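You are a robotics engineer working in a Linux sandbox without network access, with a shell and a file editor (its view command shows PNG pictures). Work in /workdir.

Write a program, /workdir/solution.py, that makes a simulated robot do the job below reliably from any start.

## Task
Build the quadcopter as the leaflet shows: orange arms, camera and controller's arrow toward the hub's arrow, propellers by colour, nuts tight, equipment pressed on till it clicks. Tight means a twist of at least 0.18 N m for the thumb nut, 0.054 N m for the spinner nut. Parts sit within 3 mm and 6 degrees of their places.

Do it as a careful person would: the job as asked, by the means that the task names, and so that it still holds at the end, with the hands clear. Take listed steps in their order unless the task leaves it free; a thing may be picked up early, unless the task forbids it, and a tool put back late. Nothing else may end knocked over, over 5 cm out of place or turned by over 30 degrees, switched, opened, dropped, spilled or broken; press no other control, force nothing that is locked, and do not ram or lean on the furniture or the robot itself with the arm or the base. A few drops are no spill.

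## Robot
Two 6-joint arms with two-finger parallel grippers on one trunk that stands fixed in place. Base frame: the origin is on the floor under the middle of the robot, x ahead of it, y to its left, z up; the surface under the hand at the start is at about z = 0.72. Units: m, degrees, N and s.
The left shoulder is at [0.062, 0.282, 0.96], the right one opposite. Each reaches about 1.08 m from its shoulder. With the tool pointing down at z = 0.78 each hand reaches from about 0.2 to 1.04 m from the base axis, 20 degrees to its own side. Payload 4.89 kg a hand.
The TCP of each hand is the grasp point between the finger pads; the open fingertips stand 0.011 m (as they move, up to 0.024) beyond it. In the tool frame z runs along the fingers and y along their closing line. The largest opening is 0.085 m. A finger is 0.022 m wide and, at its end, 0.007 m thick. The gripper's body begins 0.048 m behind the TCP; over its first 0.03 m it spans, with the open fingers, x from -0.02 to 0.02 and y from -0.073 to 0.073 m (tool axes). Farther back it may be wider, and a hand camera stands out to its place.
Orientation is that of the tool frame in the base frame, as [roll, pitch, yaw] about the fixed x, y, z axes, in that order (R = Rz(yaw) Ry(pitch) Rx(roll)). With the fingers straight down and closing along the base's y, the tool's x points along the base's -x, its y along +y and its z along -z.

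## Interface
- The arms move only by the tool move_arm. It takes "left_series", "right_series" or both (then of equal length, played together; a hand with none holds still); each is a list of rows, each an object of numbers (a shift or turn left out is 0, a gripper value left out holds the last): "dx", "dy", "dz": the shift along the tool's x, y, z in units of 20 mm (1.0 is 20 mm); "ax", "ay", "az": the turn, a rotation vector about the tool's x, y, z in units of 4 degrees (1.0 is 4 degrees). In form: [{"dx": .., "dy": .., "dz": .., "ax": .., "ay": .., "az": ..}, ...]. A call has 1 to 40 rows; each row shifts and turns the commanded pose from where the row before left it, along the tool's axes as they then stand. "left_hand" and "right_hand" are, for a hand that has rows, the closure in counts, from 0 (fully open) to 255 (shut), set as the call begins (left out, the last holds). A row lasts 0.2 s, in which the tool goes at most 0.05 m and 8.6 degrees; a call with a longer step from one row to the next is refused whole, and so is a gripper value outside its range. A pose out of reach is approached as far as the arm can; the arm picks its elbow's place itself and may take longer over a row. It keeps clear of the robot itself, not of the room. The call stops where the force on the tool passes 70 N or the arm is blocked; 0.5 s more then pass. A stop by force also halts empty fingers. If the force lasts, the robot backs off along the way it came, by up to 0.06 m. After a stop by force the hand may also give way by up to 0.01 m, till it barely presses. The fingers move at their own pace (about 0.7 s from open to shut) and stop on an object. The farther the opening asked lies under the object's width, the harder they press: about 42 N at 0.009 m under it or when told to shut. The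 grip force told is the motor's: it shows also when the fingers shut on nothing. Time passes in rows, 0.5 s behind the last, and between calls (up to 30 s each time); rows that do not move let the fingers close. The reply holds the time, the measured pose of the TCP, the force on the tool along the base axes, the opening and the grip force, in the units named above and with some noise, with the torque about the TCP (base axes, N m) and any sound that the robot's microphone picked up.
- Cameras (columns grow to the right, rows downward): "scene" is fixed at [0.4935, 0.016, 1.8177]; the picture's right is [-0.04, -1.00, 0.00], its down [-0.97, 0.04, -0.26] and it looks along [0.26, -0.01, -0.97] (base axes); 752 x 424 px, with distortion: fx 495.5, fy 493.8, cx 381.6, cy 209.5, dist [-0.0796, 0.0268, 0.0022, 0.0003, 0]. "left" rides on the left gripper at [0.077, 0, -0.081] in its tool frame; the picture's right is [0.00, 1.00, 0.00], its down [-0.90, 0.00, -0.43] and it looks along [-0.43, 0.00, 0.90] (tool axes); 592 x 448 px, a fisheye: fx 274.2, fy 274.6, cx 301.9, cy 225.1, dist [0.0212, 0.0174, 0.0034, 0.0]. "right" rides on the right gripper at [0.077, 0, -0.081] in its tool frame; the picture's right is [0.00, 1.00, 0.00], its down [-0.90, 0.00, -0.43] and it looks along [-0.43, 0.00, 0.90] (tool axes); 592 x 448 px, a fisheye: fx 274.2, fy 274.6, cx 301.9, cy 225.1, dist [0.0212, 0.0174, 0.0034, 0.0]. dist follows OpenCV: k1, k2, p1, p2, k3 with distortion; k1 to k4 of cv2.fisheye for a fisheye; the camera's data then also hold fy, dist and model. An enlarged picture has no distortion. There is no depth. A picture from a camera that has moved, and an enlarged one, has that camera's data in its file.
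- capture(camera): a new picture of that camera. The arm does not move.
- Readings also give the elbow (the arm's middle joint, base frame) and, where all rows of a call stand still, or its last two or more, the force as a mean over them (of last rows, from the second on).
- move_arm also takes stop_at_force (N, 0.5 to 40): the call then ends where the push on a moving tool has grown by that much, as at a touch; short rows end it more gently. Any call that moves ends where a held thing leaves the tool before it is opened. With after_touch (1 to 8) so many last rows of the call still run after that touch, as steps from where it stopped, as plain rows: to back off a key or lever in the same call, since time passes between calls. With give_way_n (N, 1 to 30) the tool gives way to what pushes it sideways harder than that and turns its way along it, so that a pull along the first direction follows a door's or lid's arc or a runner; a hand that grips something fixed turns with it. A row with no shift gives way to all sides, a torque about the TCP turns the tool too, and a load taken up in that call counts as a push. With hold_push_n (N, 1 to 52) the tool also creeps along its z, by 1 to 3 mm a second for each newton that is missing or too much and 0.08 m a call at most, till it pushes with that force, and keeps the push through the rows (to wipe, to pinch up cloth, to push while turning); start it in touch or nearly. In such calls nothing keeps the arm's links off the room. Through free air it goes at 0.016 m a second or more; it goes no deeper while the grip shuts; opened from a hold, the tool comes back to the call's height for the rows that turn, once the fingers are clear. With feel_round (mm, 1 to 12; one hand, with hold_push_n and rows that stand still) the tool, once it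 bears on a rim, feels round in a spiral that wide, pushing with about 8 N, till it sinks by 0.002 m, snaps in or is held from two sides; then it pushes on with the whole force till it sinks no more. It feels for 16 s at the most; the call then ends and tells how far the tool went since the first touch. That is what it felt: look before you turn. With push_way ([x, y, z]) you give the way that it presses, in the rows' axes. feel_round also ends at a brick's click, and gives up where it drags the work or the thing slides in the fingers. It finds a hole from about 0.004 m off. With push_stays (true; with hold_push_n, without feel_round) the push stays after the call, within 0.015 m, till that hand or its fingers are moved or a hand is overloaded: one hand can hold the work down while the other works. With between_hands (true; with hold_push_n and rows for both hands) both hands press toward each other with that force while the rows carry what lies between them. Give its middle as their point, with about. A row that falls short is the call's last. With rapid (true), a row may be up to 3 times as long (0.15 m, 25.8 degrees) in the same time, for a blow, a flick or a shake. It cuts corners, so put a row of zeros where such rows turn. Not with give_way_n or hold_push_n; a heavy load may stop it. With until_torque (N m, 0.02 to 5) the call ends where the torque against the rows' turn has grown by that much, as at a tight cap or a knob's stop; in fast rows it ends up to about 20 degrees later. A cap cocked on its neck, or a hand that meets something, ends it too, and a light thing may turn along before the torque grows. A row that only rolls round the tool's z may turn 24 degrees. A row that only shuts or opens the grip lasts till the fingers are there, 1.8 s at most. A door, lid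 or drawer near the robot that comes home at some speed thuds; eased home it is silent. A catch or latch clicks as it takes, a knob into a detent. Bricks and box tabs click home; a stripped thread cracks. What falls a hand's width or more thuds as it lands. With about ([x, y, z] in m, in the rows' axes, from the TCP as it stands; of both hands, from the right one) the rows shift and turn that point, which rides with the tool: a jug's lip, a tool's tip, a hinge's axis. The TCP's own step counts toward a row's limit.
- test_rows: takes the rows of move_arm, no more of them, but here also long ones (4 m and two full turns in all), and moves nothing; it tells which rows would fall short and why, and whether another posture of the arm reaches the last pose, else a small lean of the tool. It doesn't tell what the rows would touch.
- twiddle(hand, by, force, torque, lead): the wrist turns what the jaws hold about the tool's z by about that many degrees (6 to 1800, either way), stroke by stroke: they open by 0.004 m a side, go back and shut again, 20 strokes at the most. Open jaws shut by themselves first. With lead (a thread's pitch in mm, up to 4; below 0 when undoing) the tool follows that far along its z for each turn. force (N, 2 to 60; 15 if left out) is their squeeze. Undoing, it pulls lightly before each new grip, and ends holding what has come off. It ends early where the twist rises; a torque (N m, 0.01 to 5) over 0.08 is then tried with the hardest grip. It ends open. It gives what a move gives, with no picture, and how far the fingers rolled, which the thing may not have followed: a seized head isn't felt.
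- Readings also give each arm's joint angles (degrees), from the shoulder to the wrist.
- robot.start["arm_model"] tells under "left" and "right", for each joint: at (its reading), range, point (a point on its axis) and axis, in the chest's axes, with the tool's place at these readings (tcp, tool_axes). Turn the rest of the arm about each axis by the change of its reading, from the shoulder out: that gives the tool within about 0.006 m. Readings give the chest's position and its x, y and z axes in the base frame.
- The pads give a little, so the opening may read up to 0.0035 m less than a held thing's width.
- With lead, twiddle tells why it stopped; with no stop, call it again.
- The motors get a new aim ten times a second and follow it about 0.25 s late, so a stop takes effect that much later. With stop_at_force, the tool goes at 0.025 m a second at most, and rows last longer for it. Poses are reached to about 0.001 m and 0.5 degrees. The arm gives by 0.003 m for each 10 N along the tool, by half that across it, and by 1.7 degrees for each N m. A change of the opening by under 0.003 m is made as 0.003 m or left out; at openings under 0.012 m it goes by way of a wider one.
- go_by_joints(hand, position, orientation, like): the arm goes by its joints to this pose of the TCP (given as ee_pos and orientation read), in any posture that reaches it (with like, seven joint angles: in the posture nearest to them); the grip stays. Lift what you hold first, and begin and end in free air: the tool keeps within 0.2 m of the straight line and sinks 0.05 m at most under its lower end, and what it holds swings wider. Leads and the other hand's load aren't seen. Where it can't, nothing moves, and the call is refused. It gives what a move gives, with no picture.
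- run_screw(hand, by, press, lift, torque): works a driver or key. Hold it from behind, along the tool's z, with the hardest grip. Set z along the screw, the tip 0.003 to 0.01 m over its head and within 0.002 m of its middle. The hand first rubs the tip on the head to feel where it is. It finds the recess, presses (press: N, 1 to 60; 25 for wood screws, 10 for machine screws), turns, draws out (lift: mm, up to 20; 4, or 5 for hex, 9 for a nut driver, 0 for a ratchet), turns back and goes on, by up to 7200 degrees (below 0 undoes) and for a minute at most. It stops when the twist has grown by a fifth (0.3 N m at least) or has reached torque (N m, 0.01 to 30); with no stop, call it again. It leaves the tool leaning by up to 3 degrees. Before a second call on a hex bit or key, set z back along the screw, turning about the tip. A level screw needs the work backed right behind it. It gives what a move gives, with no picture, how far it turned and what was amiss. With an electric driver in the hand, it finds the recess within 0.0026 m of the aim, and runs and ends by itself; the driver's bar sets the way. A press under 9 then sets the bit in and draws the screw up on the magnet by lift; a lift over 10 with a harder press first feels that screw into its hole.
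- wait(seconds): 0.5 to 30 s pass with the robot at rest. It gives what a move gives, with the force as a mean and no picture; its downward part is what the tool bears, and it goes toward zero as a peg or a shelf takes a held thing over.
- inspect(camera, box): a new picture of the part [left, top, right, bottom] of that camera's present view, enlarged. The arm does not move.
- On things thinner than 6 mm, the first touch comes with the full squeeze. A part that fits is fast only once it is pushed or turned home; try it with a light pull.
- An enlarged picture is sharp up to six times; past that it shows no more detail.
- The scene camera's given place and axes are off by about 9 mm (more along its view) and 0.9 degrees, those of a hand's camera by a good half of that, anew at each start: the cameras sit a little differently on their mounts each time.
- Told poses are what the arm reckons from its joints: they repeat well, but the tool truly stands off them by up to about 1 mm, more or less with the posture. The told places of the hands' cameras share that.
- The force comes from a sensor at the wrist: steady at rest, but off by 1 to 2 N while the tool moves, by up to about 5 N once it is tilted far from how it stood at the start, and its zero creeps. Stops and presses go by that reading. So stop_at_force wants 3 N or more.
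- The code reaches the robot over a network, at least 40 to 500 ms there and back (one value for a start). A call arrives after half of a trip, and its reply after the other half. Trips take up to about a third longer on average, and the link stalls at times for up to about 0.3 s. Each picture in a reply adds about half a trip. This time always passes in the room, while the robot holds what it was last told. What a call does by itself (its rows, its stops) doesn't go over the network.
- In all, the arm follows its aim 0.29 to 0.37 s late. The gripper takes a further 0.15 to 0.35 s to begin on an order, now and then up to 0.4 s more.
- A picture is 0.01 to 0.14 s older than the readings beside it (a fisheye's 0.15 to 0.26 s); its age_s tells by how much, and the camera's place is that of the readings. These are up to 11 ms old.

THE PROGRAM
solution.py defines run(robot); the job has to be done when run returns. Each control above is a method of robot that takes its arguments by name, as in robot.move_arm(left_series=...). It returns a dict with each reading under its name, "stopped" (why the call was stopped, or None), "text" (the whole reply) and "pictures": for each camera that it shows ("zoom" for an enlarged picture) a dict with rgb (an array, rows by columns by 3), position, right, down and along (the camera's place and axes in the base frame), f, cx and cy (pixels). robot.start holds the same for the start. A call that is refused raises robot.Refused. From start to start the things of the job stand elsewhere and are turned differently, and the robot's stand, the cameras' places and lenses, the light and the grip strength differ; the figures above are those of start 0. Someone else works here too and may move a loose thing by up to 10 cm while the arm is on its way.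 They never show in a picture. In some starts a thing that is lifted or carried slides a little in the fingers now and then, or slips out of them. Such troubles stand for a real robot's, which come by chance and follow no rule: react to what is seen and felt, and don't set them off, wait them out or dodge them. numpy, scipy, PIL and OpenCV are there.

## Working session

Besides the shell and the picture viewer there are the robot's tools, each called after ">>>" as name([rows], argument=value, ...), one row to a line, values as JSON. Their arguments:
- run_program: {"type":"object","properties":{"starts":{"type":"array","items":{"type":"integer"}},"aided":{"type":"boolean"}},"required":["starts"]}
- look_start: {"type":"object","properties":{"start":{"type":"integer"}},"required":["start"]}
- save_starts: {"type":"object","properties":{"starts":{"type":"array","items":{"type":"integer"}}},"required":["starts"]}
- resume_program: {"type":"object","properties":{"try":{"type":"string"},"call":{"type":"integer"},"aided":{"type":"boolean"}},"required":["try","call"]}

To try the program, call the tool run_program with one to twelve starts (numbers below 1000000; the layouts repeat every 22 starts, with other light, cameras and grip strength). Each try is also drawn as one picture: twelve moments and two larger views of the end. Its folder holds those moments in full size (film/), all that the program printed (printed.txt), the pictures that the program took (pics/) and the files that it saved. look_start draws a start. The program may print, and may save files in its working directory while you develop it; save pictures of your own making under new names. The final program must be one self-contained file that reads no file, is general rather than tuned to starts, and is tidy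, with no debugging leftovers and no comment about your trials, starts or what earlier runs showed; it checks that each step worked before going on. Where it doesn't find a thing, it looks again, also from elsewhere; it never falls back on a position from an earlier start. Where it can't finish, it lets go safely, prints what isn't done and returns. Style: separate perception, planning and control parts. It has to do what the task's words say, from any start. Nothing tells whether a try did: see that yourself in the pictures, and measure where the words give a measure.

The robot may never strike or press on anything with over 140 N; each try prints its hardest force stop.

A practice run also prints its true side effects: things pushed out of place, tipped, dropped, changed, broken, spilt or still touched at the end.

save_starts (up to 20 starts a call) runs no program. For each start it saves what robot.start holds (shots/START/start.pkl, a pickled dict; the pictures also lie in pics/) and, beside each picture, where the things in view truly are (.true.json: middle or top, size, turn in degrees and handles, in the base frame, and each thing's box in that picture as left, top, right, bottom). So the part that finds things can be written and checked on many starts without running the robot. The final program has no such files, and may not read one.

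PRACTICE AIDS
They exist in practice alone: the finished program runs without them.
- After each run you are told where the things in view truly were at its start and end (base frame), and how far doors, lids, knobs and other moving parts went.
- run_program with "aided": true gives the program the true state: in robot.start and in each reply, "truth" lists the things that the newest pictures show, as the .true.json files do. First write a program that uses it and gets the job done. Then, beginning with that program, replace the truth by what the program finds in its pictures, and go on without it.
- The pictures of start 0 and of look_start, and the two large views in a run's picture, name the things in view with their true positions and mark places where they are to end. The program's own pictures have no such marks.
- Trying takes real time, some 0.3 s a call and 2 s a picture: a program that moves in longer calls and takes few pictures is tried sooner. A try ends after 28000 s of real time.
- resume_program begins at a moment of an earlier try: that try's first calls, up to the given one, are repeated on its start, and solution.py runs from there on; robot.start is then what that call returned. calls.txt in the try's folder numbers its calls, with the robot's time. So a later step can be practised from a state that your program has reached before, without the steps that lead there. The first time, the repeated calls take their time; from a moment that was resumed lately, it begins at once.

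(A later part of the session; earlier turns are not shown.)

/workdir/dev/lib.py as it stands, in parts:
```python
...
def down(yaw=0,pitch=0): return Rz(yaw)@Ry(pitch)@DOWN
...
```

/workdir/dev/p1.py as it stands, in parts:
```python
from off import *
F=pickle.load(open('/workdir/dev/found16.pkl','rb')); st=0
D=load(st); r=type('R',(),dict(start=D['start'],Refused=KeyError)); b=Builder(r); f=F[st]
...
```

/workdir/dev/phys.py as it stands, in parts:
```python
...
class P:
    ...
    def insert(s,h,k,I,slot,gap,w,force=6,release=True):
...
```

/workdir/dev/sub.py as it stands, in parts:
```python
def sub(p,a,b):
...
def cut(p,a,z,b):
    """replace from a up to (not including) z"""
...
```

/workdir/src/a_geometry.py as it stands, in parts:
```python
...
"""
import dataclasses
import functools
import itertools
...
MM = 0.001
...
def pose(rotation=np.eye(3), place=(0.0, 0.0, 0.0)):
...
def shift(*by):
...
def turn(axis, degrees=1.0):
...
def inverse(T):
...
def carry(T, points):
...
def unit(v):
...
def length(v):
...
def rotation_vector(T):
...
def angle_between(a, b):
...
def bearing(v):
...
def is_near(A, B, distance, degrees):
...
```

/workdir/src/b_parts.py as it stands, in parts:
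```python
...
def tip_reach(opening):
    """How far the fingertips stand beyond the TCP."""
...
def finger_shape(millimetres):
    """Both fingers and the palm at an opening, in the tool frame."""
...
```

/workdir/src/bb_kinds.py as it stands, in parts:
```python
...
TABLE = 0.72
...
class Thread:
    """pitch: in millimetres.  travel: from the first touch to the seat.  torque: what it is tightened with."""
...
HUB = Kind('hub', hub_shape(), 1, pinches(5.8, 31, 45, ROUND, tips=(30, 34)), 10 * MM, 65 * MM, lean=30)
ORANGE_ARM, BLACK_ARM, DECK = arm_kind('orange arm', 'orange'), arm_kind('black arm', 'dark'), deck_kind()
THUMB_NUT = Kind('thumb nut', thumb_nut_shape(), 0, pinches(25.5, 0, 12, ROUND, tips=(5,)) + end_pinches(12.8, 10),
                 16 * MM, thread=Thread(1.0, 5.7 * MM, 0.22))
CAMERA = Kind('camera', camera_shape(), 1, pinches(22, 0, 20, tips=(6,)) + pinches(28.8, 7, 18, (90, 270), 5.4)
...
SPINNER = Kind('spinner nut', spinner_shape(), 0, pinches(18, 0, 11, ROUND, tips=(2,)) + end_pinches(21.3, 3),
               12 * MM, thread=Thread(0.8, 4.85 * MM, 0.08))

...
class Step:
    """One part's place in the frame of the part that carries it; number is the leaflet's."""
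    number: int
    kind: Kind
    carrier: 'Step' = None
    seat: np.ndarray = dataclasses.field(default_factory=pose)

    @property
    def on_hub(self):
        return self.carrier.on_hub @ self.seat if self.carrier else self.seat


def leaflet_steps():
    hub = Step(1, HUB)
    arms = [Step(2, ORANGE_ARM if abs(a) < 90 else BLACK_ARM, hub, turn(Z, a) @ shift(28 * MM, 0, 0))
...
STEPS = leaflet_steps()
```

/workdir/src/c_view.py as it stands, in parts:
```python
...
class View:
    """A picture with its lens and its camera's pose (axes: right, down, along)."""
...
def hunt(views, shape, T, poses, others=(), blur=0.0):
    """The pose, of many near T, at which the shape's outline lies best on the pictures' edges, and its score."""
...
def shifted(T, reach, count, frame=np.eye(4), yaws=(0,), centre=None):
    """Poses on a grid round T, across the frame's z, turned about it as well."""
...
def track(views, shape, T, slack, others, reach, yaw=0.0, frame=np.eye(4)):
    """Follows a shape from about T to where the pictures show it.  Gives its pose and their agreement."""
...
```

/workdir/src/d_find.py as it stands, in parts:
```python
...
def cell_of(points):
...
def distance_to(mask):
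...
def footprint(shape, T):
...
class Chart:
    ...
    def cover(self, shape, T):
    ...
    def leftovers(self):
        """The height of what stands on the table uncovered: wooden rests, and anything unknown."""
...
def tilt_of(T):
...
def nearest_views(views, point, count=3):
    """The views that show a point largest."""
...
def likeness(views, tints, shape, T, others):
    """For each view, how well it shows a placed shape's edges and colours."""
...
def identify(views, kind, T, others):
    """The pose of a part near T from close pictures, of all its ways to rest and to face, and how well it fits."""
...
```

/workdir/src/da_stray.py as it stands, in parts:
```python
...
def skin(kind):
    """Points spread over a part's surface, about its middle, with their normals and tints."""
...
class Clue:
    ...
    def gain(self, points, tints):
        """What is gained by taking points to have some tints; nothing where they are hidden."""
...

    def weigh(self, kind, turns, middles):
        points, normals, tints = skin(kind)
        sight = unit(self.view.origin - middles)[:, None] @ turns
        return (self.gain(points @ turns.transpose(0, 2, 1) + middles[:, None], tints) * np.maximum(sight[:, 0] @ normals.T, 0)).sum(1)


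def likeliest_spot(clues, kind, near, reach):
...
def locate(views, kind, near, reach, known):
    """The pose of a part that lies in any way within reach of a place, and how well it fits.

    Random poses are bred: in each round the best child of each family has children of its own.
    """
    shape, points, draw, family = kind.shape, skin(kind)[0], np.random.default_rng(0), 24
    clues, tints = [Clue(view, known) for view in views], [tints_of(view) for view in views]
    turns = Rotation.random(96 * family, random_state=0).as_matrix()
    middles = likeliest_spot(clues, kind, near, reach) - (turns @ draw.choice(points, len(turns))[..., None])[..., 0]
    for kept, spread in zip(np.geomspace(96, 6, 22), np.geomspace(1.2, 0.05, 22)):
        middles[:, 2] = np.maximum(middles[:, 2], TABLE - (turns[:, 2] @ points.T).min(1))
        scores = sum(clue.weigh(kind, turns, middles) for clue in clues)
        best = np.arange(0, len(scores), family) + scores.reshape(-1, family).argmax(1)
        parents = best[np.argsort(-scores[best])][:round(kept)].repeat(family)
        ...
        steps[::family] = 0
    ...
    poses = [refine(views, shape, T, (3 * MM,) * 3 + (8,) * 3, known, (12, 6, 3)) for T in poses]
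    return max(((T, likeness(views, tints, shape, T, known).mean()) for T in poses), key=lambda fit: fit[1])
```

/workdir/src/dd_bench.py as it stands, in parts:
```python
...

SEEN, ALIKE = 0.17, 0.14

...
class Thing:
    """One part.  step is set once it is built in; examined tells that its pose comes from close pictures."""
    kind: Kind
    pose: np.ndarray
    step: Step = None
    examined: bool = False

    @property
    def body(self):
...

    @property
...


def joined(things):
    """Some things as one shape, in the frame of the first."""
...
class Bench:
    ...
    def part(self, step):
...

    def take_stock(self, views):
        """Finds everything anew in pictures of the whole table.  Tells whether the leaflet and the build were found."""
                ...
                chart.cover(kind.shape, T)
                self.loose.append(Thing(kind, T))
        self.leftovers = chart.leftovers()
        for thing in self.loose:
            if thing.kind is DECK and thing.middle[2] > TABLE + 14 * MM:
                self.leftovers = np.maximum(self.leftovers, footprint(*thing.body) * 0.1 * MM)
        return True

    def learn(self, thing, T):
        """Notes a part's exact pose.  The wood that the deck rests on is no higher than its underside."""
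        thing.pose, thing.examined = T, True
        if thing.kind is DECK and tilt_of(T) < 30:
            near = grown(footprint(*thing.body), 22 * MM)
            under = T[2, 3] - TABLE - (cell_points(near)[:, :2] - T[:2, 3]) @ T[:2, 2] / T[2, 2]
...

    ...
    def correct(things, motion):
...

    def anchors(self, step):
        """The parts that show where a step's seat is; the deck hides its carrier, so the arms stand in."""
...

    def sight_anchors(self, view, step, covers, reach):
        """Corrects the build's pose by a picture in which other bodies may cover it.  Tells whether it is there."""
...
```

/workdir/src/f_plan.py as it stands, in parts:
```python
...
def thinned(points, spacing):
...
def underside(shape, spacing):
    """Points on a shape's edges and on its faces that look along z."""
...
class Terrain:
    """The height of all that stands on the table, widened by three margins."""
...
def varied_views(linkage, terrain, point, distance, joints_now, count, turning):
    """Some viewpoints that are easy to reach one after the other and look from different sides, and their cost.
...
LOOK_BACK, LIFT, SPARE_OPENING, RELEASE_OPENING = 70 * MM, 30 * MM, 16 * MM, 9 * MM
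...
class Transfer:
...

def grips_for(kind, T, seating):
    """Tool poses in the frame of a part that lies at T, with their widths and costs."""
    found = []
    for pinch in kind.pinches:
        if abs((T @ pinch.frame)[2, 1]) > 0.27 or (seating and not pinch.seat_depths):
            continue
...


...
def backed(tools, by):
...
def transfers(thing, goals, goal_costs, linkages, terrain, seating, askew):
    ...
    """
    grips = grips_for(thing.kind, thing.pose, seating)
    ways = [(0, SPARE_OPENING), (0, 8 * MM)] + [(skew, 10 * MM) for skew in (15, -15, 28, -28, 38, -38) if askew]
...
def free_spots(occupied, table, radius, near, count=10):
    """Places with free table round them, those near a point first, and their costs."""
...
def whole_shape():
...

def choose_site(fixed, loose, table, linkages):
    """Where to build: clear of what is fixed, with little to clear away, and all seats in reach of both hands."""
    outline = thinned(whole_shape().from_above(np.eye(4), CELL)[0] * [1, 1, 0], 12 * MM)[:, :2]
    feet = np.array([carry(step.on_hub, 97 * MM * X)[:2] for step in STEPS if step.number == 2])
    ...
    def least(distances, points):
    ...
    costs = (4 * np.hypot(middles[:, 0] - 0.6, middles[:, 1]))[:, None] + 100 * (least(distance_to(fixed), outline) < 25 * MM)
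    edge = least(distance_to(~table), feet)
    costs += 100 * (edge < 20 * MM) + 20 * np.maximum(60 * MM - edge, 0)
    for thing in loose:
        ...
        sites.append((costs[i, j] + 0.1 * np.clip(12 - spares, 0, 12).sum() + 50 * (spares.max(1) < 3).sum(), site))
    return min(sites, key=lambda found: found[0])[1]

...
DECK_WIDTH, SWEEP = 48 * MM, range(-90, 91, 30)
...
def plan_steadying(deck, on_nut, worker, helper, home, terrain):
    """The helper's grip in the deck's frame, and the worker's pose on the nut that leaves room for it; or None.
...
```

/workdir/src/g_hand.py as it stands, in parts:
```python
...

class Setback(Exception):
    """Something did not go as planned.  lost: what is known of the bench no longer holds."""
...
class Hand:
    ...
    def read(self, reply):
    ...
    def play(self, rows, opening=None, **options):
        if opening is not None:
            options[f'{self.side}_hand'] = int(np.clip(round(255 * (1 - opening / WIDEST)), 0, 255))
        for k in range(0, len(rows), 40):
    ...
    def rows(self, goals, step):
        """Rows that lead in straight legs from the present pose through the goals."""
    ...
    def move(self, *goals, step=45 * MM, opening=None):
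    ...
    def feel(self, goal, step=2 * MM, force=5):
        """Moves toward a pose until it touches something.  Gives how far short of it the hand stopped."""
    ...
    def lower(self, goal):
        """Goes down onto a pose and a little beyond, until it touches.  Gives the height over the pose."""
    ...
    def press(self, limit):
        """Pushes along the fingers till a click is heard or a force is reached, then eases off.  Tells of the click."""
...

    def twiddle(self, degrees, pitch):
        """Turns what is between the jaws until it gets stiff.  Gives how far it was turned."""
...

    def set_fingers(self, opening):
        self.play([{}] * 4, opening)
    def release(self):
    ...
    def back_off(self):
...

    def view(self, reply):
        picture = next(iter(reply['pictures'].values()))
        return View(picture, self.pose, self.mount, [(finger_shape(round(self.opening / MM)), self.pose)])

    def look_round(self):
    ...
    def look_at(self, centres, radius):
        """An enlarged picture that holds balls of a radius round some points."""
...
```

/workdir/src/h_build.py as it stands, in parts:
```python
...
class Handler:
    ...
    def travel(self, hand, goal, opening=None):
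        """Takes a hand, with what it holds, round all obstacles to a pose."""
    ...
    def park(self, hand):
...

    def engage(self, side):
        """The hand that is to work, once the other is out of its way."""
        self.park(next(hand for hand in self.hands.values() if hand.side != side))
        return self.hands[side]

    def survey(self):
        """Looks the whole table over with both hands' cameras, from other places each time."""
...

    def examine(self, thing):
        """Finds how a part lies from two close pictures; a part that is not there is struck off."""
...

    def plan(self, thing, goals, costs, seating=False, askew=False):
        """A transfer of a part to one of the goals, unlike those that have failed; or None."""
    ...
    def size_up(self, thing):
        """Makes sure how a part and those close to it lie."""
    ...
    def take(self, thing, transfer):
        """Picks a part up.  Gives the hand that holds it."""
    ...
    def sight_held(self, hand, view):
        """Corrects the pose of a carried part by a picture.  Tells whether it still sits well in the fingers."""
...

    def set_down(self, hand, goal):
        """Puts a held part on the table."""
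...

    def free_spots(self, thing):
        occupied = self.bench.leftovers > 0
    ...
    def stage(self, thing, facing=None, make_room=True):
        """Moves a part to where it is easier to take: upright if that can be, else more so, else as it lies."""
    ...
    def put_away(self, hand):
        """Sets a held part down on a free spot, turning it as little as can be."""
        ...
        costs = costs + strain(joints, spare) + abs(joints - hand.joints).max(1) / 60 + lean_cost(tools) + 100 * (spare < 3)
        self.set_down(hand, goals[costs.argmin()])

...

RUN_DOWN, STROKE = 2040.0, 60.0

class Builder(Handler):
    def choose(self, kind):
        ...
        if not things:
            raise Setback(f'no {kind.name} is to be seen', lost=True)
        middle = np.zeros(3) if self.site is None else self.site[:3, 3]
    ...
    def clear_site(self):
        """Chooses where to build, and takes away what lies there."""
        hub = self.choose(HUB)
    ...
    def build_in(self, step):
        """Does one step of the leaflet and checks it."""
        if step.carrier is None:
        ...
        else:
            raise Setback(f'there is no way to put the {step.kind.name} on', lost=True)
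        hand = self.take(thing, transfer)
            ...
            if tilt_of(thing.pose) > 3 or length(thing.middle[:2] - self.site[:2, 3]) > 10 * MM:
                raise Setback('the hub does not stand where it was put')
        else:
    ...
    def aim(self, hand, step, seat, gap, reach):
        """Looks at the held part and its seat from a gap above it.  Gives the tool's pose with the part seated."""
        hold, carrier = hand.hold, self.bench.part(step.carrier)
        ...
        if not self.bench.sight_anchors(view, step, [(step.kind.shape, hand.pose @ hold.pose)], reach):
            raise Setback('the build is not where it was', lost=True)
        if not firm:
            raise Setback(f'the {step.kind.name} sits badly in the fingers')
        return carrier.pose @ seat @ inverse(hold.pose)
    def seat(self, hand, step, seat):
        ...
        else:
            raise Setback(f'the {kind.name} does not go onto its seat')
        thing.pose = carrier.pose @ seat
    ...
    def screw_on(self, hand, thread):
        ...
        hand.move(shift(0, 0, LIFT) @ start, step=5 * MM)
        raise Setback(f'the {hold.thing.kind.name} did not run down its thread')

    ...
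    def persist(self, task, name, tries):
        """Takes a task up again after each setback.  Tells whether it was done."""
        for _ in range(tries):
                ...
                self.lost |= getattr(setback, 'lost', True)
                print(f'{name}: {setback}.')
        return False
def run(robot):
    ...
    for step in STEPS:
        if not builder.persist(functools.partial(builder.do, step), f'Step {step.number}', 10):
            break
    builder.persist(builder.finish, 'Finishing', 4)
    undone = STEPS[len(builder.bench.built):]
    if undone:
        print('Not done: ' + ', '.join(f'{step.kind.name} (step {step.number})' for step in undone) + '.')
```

```bash
cd /workdir && cat > /tmp/e.py <<'E'
import sys; sys.path.insert(0,'/workdir/dev')
from sub import *
# ---- strays
sub('src/da_stray.py','''    def weigh(self, kind, turns, middles):
        points, normals, tints = skin(kind)
        sight = unit(self.view.origin - middles)[:, None] @ turns
        return (self.gain(points @ turns.transpose(0, 2, 1) + middles[:, None], tints) * np.maximum(sight[:, 0] @ normals.T, 0)).sum(1)
''','''    def weigh(self, kind, turns, middles):
        """The gain of taking a part to lie in each of many ways; about 1 where it explains all that it covers."""
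        points, normals, tints = skin(kind)
        facing = np.maximum((unit(self.view.origin - middles)[:, None] @ turns)[:, 0] @ normals.T, 0)
        return 4 * (self.gain(points @ turns.transpose(0, 2, 1) + middles[:, None], tints) * facing).mean(1)
''')
sub('src/da_stray.py',"scores = sum(clue.weigh(kind, turns, middles) for clue in clues)","scores = np.mean([clue.weigh(kind, turns, middles) for clue in clues], 0)")
cut('src/da_stray.py',"    return max(((T, likeness(",None,'''    fits = [likeness(views, tints, shape, T, known).mean() * (1 if tilt_of(T) < 120 else 0.85) for T in poses]
    return poses[np.argmax(fits)], max(fits) if scores.max() > 0.12 else 0.0
''')
# ---- bench
sub('src/dd_bench.py','''    """One part.  step is set once it is built in; examined tells that its pose comes from close pictures."""''','''    """One part.

    step is set once it is built in.  examined: its pose comes from close pictures, or it was felt to be fast.
    astray: it lies on or against other things.
    """''')
sub('src/dd_bench.py',"    examined: bool = False\n","    examined: bool = False\n    astray: bool = False\n")
sub('src/dd_bench.py',"SEEN, ALIKE = 0.17, 0.14","SEEN, ALIKE, WELL_ALIKE = 0.17, 0.14, 0.3")
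sub('src/dd_bench.py','''                self.loose.append(Thing(kind, T))
        self.leftovers = chart.leftovers()
''','''                self.loose.append(Thing(kind, T))
            elif self.built:
                self.find_stray(chart, kind)
        self.leftovers = chart.leftovers()
''')
sub('src/dd_bench.py','''    def learn(self, thing, T):
        """Notes a part's exact pose.  The wood that the deck rests on is no higher than its underside."""
        thing.pose, thing.examined = T, True
        if thing.kind is DECK and tilt_of(T) < 30:
''','''    def find_stray(self, chart, kind):
        """Looks on and round the build for a part that is not on the open table."""
        middle = self.built[0].middle
        T, fit = locate(nearest_views(chart.views, middle, 4), kind, middle, 0.19, chart.covered)
        if fit > ALIKE:
            chart.cover(kind.shape, T)
            self.loose.append(Thing(kind, T, astray=True))

    def study(self, views, thing):
        """Finds how a loose part lies from close pictures; a part that is not there is struck off."""
        kind, others = thing.kind, self.bodies(thing)
        (T, fit), astray = identify(views, kind, thing.pose, others), False
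        if fit < WELL_ALIKE or thing.astray:
            free, free_fit = locate(views, kind, thing.middle, kind.shape.radius + 15 * MM, others)
            if free_fit > max(1.4 * fit, 1.5 * ALIKE):
                T, fit, astray = free, free_fit, True
        if fit < ALIKE:
            self.loose.remove(thing)
            self.mistaken.append((kind, thing.middle))
        else:
            self.learn(thing, T, astray)

    def learn(self, thing, T, astray):
        """Notes a part's exact pose.  The wood that the deck rests on is no higher than its underside."""
        thing.pose, thing.examined, thing.astray = T, True, astray
        if thing.kind is DECK and tilt_of(T) < 30:
''')
cut('src/dd_bench.py',"    def anchors(self, step):",None,'''    def sight_anchors(self, views, step, covers, reach):
        """Corrects the build's pose by the parts that show where a step's seat is.  Tells whether they are there.

        covers: bodies that may hide them.  The deck hides its carrier, so for it the arms stand in.
        """
        earlier = [thing for thing in self.built if thing.step is not step]
        anchors = earlier if step.kind is DECK else [self.part(step.carrier)]
        T, on_arm = anchors[0].pose, anchors[0].kind in (ORANGE_ARM, BLACK_ARM)
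        others = covers + [thing.body for thing in earlier if thing not in anchors]
        found, fit = track(views, joined(anchors), T, (2 * MM, 2 * MM, 0.4 * MM, 0.1, 0.1, 2), others, reach, reach / 0.002)
        if fit > SEEN:
            riders = [thing for thing in self.built if not on_arm or step.carrier in (thing.step, thing.step.carrier)]
            self.correct(riders, found @ inverse(T))
        return fit > SEEN

    def sits(self, views, thing):
        """Tells whether pictures show a built-in part on its seat, and corrects its pose."""
        kind, step, others = thing.kind, thing.step, self.bodies(thing)
        seats = self.part(step.carrier).pose @ step.seat @ np.array(kind.twins())
        seat = min(seats, key=lambda seat: angle_between(seat[:3, 0], thing.pose[:3, 0]))
        spins = step.carrier.kind in (ORANGE_ARM, BLACK_ARM)
        if spins:
            seat = hunt(views, kind.shape, seat, shifted(seat, 0, 1, yaws=range(-90, 90, 2)), others, MM)[0]
        T, fit = track(views, kind.shape, seat, (2 * MM, 2 * MM, 0.4 * MM, 0.4, 0.4, 4), others, 3 * MM, 6)
        if fit > SEEN and is_near(T, seat, 2.5 * MM, 5 if kind.fold and not spins else 180):
            thing.pose = T
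            return True
        return False
''')
# ---- kinds
sub('src/bb_kinds.py',"Thread(1.0, 5.7 * MM, 0.22)","Thread(1.0, 5.7 * MM, 0.25)")
sub('src/bb_kinds.py',"Thread(0.8, 4.85 * MM, 0.08)","Thread(0.8, 4.85 * MM, 0.11)")
# ---- hand
sub('src/g_hand.py',"        if opening is not None:\n            options","        if opening is not None and not self.hold:\n            options")
cut('src/g_hand.py',"    def twiddle(self, degrees, pitch):","    def set_fingers(",'''    def twiddle(self, degrees, thread):
        """Turns what is between the jaws until it is tight.  Gives how far it was turned."""
        self.read(self.robot.twiddle(hand=self.side, by=degrees, force=15, torque=thread.torque,
                                     lead=thread.pitch * np.sign(degrees)))
        return next((abs(float(line.split(':')[1])) for line in self.text.splitlines() if line.startswith('fingers rolled')), 0)

''')
sub('src/g_hand.py','''    def view(self, reply):''','''    def retreat(self):
        """Goes up and clear of the bench, without relying on what is known of it."""
        if self.pose[2, 3] < HIGH - 5 * MM:
            self.set_fingers(self.opening + RELEASE_OPENING)
            out = self.pose if self.hold else backed(self.pose, 25 * MM)
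            self.play(self.rows([out, shift(0, 0, HIGH - out[2, 3]) @ out], 15 * MM))

    def view(self, reply):''')
sub('src/g_hand.py','''class Setback(Exception):''','''HIGH = TABLE + 0.16


class Setback(Exception):''')
# ---- handler
cut('src/h_build.py',"    def examine(self, thing):","    def plan(self, thing",'''    def look_closely(self, point, radius, count=2):
        """Enlarged pictures of a place from different sides, by the hand that gets there best."""
        terrain = self.terrain()
        above = np.r_[point[:2], TABLE + terrain.near[cell_of(point)] + 2 * MM]
        plans = {side: varied_views(hand.linkage, terrain, above, 0.15 + radius / 2, hand.joints, count, turning=0)
                 for side, hand in self.hands.items()}
        hand, views = self.engage(min(plans, key=lambda side: plans[side][1])), []
        for tool in plans[hand.side][0]:
            self.travel(hand, tool, WIDEST)
            views.append(hand.look_at(point, radius))
        return views

    def examine(self, thing):
        views = self.look_closely(thing.middle, thing.kind.shape.radius + 15 * MM, 3 if thing.astray else 2)
        if views:
            self.bench.study(views, thing)

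''')
cut('src/h_build.py',"    def set_down(self, hand, goal):","    def free_spots(self, thing):",'''    def set_down(self, hand, goal, height=LIFT):
        """Carries a held part to a height over its goal on the table, and feels its way down."""
        hold, shape = hand.hold, hand.hold.thing.kind.shape
        self.travel(hand, shift(0, 0, height) @ goal @ inverse(hold.pose))
        self.sight_held(hand, hand.look_at(carry(goal, shape.middle) + height * Z, shape.radius + 8 * MM))
        tool = goal @ inverse(hold.pose)
        hand.move(shift(0, 0, height - 5 * MM) @ tool)
        if hand.feel(shift(0, 0, 10 * MM) @ tool, step=5 * MM, force=6) > 3 * MM or hand.lower(tool) > 9 * MM:
            self.bench.leftovers[footprint(shape, goal)] = LIFT
            raise Setback(f'something lies where the {hold.thing.kind.name} was to be put', lost=True)
        hold.thing.pose, hold.thing.astray = goal, False
        hand.release()
        hand.back_off()

''')
sub('src/h_build.py',"        self.set_down(hand, goals[costs.argmin()])","        self.set_down(hand, goals[costs.argmin()], max(HIGH - tools[costs.argmin(), 2, 3], LIFT))")
cut('src/h_build.py',"RUN_DOWN, STROKE = 2040.0, 60.0",None,'''@@REST@@''')
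s=open('/workdir/src/h_build.py').read().replace('@@REST@@',open('/tmp/rest.py').read()); open('/workdir/src/h_build.py','w').write(s)
cut('src/f_plan.py',"def choose_site(","    outline = thinned(",'''def rank_sites(fixed, loose, table, linkages):
    """Where to build, best first: clear of what is fixed, with little to clear away, and all seats in reach."""
''')
sub('src/f_plan.py',"    edge = least(distance_to(~table), feet)\n","    costs += 1.5 * np.cos(np.radians(yaws)) ** 2\n    edge = least(distance_to(~table), feet)\n")
sub('src/f_plan.py',"    return min(sites, key=lambda found: found[0])[1]","    return [site for _, site in sorted(sites, key=lambda found: found[0])]")
E
cat > /tmp/rest.py <<'E'
RUN_DOWN, TWIDDLE = 2150, 720


class Builder(Handler):
    def choose(self, kind):
        """The loose part of a kind that is to go on next: one that lies astray, else the nearest."""
        things = [thing for thing in self.bench.loose if thing.kind is kind]
        if not things:
            raise Setback(f'no {kind.name} is to be seen', lost=True)
        middle = np.zeros(3) if self.site is None else self.site[:3, 3]
        return min(things, key=lambda thing: (not thing.astray, length(thing.middle - middle)))

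    def suits_both_hands(self, site):
        """Whether either hand could hold the deck at a site while the other turns the thumb nut."""
        bodies = [(step.kind.shape, site @ step.on_hub) for step in STEPS if step.number < 3]
        terrain = Terrain(bodies + [(LEAFLET, self.bench.leaflet)], self.bench.leftovers)
        deck, on_nut = site @ shift(0, 0, 29 * MM), shift(site[:3, 3] + 68 * MM * Z) @ DOWN
        return all(plan_steadying(deck, on_nut, worker.linkage, helper.linkage, helper.home, terrain)
                   for worker, helper in itertools.permutations(self.hands.values()))

    def clear_site(self):
        """Chooses where to build, and takes away what lies there."""
        hub = self.choose(HUB)
        others = [thing for thing in self.bench.loose if thing is not hub]
        if self.site is None:
            fixed = (self.bench.leftovers > 0) | footprint(LEAFLET, self.bench.leaflet)
            sites = rank_sites(fixed, others, self.bench.table, self.linkages)
            self.site = next(filter(self.suits_both_hands, sites[:12]), sites[0])
        distances = distance_to(footprint(whole_shape(), self.site))
        for _ in range(3 * len(others)):
            in_way = [thing for thing in self.bench.loose if thing is not hub
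                      and distances[footprint(*thing.body)].min() < 22 * MM]
            if not in_way:
                break
            self.stage(in_way[0])

    def fetch(self, step):
        """Takes up a step's part so that it can be put on.  Gives the hand, and the seat in the carrier's frame."""
        thing, twins = self.choose(step.kind), step.seat @ np.array(step.kind.twins())
        for _ in range(5):
            self.size_up(thing)
            frame = self.bench.part(step.carrier).pose if step.carrier else self.site
            transfer = not thing.astray and self.plan(thing, frame @ twins, np.zeros(len(twins)), seating=True)
            if transfer:
                return self.take(thing, transfer), inverse(frame) @ transfer.goal
            self.stage(thing, bearing((frame @ step.seat)[:3, 0]))
        raise Setback(f'there is no way to put the {step.kind.name} on', lost=True)

    def place_hub(self, step):
        self.clear_site()
        hand, _ = self.fetch(step)
        hub = hand.hold.thing
        self.set_down(hand, self.site)
        self.size_up(hub)
        if not is_near(hub.pose, self.site, 10 * MM, 8):
            raise Setback('the hub does not stand where it was put')
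        self.bench.build_in(hub, step)

    def put_on(self, step):
        """Puts a step's part on its seat, makes it fast and lets go."""
        hand, seat = self.fetch(step)
        kind, thing = step.kind, hand.hold.thing
        self.seat(hand, step, seat)
        thing.pose = self.bench.part(step.carrier).pose @ seat
        if kind is THUMB_NUT:
            with self.deck_held(hand, step):
                self.screw_on(hand, kind.thread)
        elif kind.thread:
            self.screw_on(hand, kind.thread)
        elif kind.snaps:
            self.snap_on(hand)
        else:
            hand.release()
        thing.examined = bool(kind.thread or kind.snaps)
        self.bench.build_in(thing, step)
        hand.back_off()
        hand.set_fingers(WIDEST)
        views = [hand.look_at(thing.middle, max(kind.shape.radius, 35 * MM) + 15 * MM)]
        self.lost = not self.bench.sight_anchors(views, step, [thing.body], 5 * MM)
        thing.examined |= not self.lost and self.bench.sits(views, thing)

    def confirm(self, thing):
        """Takes a second look at a part that was not seen to sit in its place."""
        views = self.look_closely(thing.middle, max(thing.kind.shape.radius, 35 * MM) + 20 * MM)
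        if not self.bench.sight_anchors(views, thing.step, [thing.body], 8 * MM):
            raise Setback('the build is not where it was', lost=True)
        thing.examined = self.bench.sits(views, thing)
        if not thing.examined:
            self.bench.built.remove(thing)
            raise Setback(f'the {thing.kind.name} does not sit in its place', lost=True)

    def aim(self, hand, step, seat, gap, reach):
        """Looks at the held part and its seat from a gap above it.  Gives the tool's pose with the part seated."""
        hold, carrier = hand.hold, self.bench.part(step.carrier)
        focus = step.kind.shape.middle * Z
        view = hand.look_at([carry(hand.pose @ hold.pose, focus), carry(carrier.pose @ seat, focus)], step.kind.focus + gap / 3)
        firm = self.sight_held(hand, view)
        if not self.bench.sight_anchors([view], step, [(step.kind.shape, hand.pose @ hold.pose)], reach):
            raise Setback('the build is not where it was', lost=True)
        if not firm:
            raise Setback(f'the {step.kind.name} sits badly in the fingers')
        return carrier.pose @ seat @ inverse(hold.pose)

    def seat(self, hand, step, seat):
        """Lowers the held part till it rests on its seat, its catches or its thread."""
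        kind, carrier = step.kind, self.bench.part(step.carrier)
        touch = kind.thread.travel if kind.thread else 0.8 * MM if kind.snaps else 0.0
        self.travel(hand, shift(0, 0, kind.hover + LIFT) @ carrier.pose @ seat @ inverse(hand.hold.pose))
        tool = self.aim(hand, step, seat, kind.hover + LIFT, 10 * MM)
        for offset in (0, MM, -MM):
            hand.feel(shift(0, 0, kind.hover + 4 * MM) @ tool, step=5 * MM, force=6)
            tool = self.aim(hand, step, seat, kind.hover, 2.5 * MM) @ shift(offset, 0, 0)
            hand.move(shift(0, 0, kind.hover) @ tool)
            if hand.lower(tool) - touch < (1.6 * MM if kind.snaps else 2.5 * MM):
                return
            hand.move(shift(0, 0, kind.hover) @ hand.pose, step=5 * MM)
        raise Setback(f'the {kind.name} does not go onto its seat')

    def snap_on(self, hand):
        """Presses a part home: in the grip, else with the shut fingertips.  Without a click, a light pull tells."""
        hold, clicked = hand.hold, hand.press(26)
        start, opening = hand.pose, hold.width + RELEASE_OPENING
        hand.release()
        if clicked:
            return
        top = carry(hold.thing.pose, hold.thing.kind.shape.points)[:, 2].max()
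        over = shift(0, 0, top + tip_reach(0) - start[2, 3]) @ start
        hand.move(shift(0, 0, 12 * MM) @ over, step=10 * MM)
        hand.set_fingers(0)
        hand.lower(over)
        clicked = hand.press(45)
        hand.move(shift(0, 0, 12 * MM) @ over, step=10 * MM)
        hand.set_fingers(opening)
        if clicked:
            return
        hand.move(start, step=5 * MM)
        hand.set_fingers(0)
        if hand.feel(shift(0, 0, 5 * MM) @ start, MM, 3.5) < MM:
            hand.hold = hold
            raise Setback(f'the {hold.thing.kind.name} does not click home')
        hand.set_fingers(opening)

    @contextlib.contextmanager
    def deck_held(self, worker, step):
        """Has the other hand hold the deck, so that the build does not turn along with the thumb nut."""
        helper, deck, nut = self.other(worker), self.bench.part(step.carrier), worker.hold.thing
        plan = plan_steadying(deck.pose, worker.pose, worker.linkage, helper.linkage, helper.home, self.terrain(deck, nut))
        if plan is None:
            yield
            return
        grip, on_nut = plan
        worker.move(worker.pose @ turn(Z, rotation_vector(inverse(worker.pose) @ on_nut)[2] / 2), on_nut)
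        try:
            self.travel(helper, backed(deck.pose @ grip, LOOK_BACK), DECK_WIDTH + SPARE_OPENING)
            view = helper.look_at(carry(deck.pose @ grip, 40 * MM * Z), 55 * MM)
            self.bench.sight_anchors([view], step, [nut.body, worker.body], 3 * MM)
            helper.move(backed(deck.pose @ grip, 30 * MM), step=15 * MM)
            if helper.feel(deck.pose @ grip, step=5 * MM, force=6) < 2.5 * MM:
                helper.set_fingers(0)
            yield
        finally:
            helper.set_fingers(DECK_WIDTH + SPARE_OPENING)
            helper.move(backed(deck.pose @ grip, LOOK_BACK), step=15 * MM)
            self.park(helper)

    def screw_on(self, hand, thread):
        """Runs a nut down its thread and tightens it; takes it off again if that goes amiss."""
        hold, hand.hold, start = hand.hold, None, hand.pose
        turned, stiff = 0.0, 0
        while turned < 1.5 * RUN_DOWN and stiff < 3:
            turned += max(hand.twiddle(TWIDDLE, thread), 10)
            ended = hand.stopped
            hand.move(shift(0, 0, -thread.pitch * MM * min(turned, RUN_DOWN) / 360) @ start)
            stiff += bool(ended)
            if ended and turned > 0.75 * RUN_DOWN and ('torque asked' in ended or stiff == 3):
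                return
        hand.twiddle(-min(turned + 360, 1800), thread)
        hand.set_fingers(0)
        hand.hold = hold
        hand.move(shift(0, 0, LIFT) @ start, step=5 * MM)
        raise Setback(f'the {hold.thing.kind.name} did not run down its thread')

    def collect(self):
        """After a setback: leaves nothing in the hands, and looks the bench over if it may have changed."""
        for hand in self.hands.values():
            if self.lost or hand.hold:
                hand.retreat()
        for hand in self.hands.values():
            if hand.hold:
                self.put_away(self.engage(hand.side))

    def do(self, step):
        """Does one step of the leaflet and checks it."""
        self.collect()
        if self.lost:
            self.survey()
        if not self.bench.part(step):
            (self.put_on if step.carrier else self.place_hub)(step)
        if not self.bench.part(step).examined:
            self.confirm(self.bench.part(step))
        self.bad_grips = []

    def finish(self):
        self.collect()
        for hand in self.hands.values():
            self.park(hand)

    def persist(self, task, name, tries):
        """Takes a task up again after each setback.  Tells whether it was done."""
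        for _ in range(tries):
            try:
                task()
                return True
            except (Setback, self.refused) as setback:
                self.lost |= getattr(setback, 'lost', True)
                print(f'{name}: {setback}.')
        return False


def run(robot):
    builder = Builder(robot)
    for step in STEPS:
        if not builder.persist(functools.partial(builder.do, step), f'Step {step.number}', 10):
            break
    builder.persist(builder.finish, 'Finishing', 4)
    undone = STEPS[sum(thing.examined for thing in builder.bench.built):]
    if undone:
        print('Not done: ' + ', '.join(f'{step.kind.name} (step {step.number})' for step in undone) + '.')
E
python3 /tmp/e.py && cat > /tmp/e2.py <<'E'
import sys; sys.path.insert(0,'/workdir/dev')
from sub import *
sub('src/a_geometry.py',"import dataclasses\n","import contextlib\nimport dataclasses\n")
sub('src/dd_bench.py','''    def take_stock(self, views):''','''    def build_in(self, thing, step):
        self.loose.remove(thing)
        self.built.append(thing)
        self.mistaken, thing.step = [], step

    def take_stock(self, views):''')
sub('src/h_build.py','''    def engage(self, side):
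        """The hand that is to work, once the other is out of its way."""
        self.park(next(hand for hand in self.hands.values() if hand.side != side))
''','''    def other(self, hand):
        return next(other for other in self.hands.values() if other is not hand)

    def engage(self, side):
        """The hand that is to work, once the other is out of its way."""
        self.park(self.other(self.hands[side]))
''')
sub('src/g_hand.py','''    def view(self, reply):
        picture = next(iter(reply['pictures'].values()))
        return View(picture, self.pose, self.mount, [(finger_shape(round(self.opening / MM)), self.pose)])
''','''    @property
    def body(self):
        return finger_shape(round(self.opening / MM)), self.pose

    def view(self, reply):
        return View(next(iter(reply['pictures'].values())), self.pose, self.mount, [self.body])
''')
sub('src/h_build.py','''        """After a setback: leaves nothing in the hands, and looks the bench over if it may have changed."""''','''        """After a setback, takes the hands clear and leaves nothing in them."""''')
sub('src/f_plan.py',"if abs((T @ pinch.frame)[2, 1]) > 0.27 or","if abs((T @ pinch.frame)[2, 1]) > slant or")
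sub('src/f_plan.py','''def grips_for(kind, T, seating):
    """Tool poses in the frame of a part that lies at T, with their widths and costs."""
    found = []
''','''def grips_for(thing, seating):
    """Tool poses in a part's frame that suit the way it lies, with their widths and costs."""
    kind, T, slant, found = thing.kind, thing.pose, 0.72 if thing.astray else 0.27, []
''')
sub('src/f_plan.py',"grips_for(thing.kind, thing.pose, seating)","grips_for(thing, seating)")
E
python3 /tmp/e2.py; cd dev; python3 l2.py; grep -n "twiddle\|STOPPED" ../runs/018_start5/log.txt | head; grep -rn "twiddle" ../runs/014*/printed.txt ../runs/015*/printed.txt | head -5
```

```text
[1.31, 1.35, 1.38, 1.59]
camera q 0.59 mid 0.7 ax 10 t4.6
battery q 0.43 mid 1.3 ax 3 t4.3
canopy q 0.63 mid 0.7 ax 2 t4.7
mast q 0.43 mid 1.1 ax 1 t4.4
green propeller q 0.67 mid 2.0 ax 0 t4.3
white propeller q 0.69 mid 1.2 ax 5 t3.7
spinner nut q 0.30 mid 1.9 ax 33 t3.9
controller q 0.00 mid 966.5 ax 35 t4.3
none: hub 0.00; none: orange arm 0.00; none: black arm 0.00; none: top deck 0.28; none: thumb nut 0.00; none: camera 0.00; none: battery 0.00; none: controller 0.00; none: canopy 0.00; none: mast 0.00; none: green propeller 0.00; none: white propeller 0.24; none: spinner nut 0.17; 107: 229  590    twiddle (720, 1.0, 0.23) 720.0 [-0.1 -0.5 -1.4] F [-0.4 -0.5 0.2]
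108: 231  646    twiddle (720, 1.0, 0.23) 720.0 [-0.1 -0.3 -0.9] F [-0.5 -0.3 -0.1]
109: 233  711    STOPPED twiddle it turns too hard, or the strokes slip, at about 0.21 N m
110: 233  711    twiddle (720, 1.0, 0.23) 690.0 [0.2 -0.6 -0.3] F [-0.2 0.3 0.5]
```

```bash
cd /workdir && ls && wc -l src/*.py dev/harness.py
```

```text
dev
pics
runs
shots
solution.py
src
start0
v
   235 src/a_geometry.py
   107 src/b_parts.py
   146 src/bb_kinds.py
   293 src/c_view.py
   324 src/d_find.py
    77 src/da_stray.py
   155 src/dd_bench.py
    74 src/e_linkage.py
   391 src/f_plan.py
   146 src/g_hand.py
   456 src/h_build.py
   121 dev/harness.py
  2525 total
```

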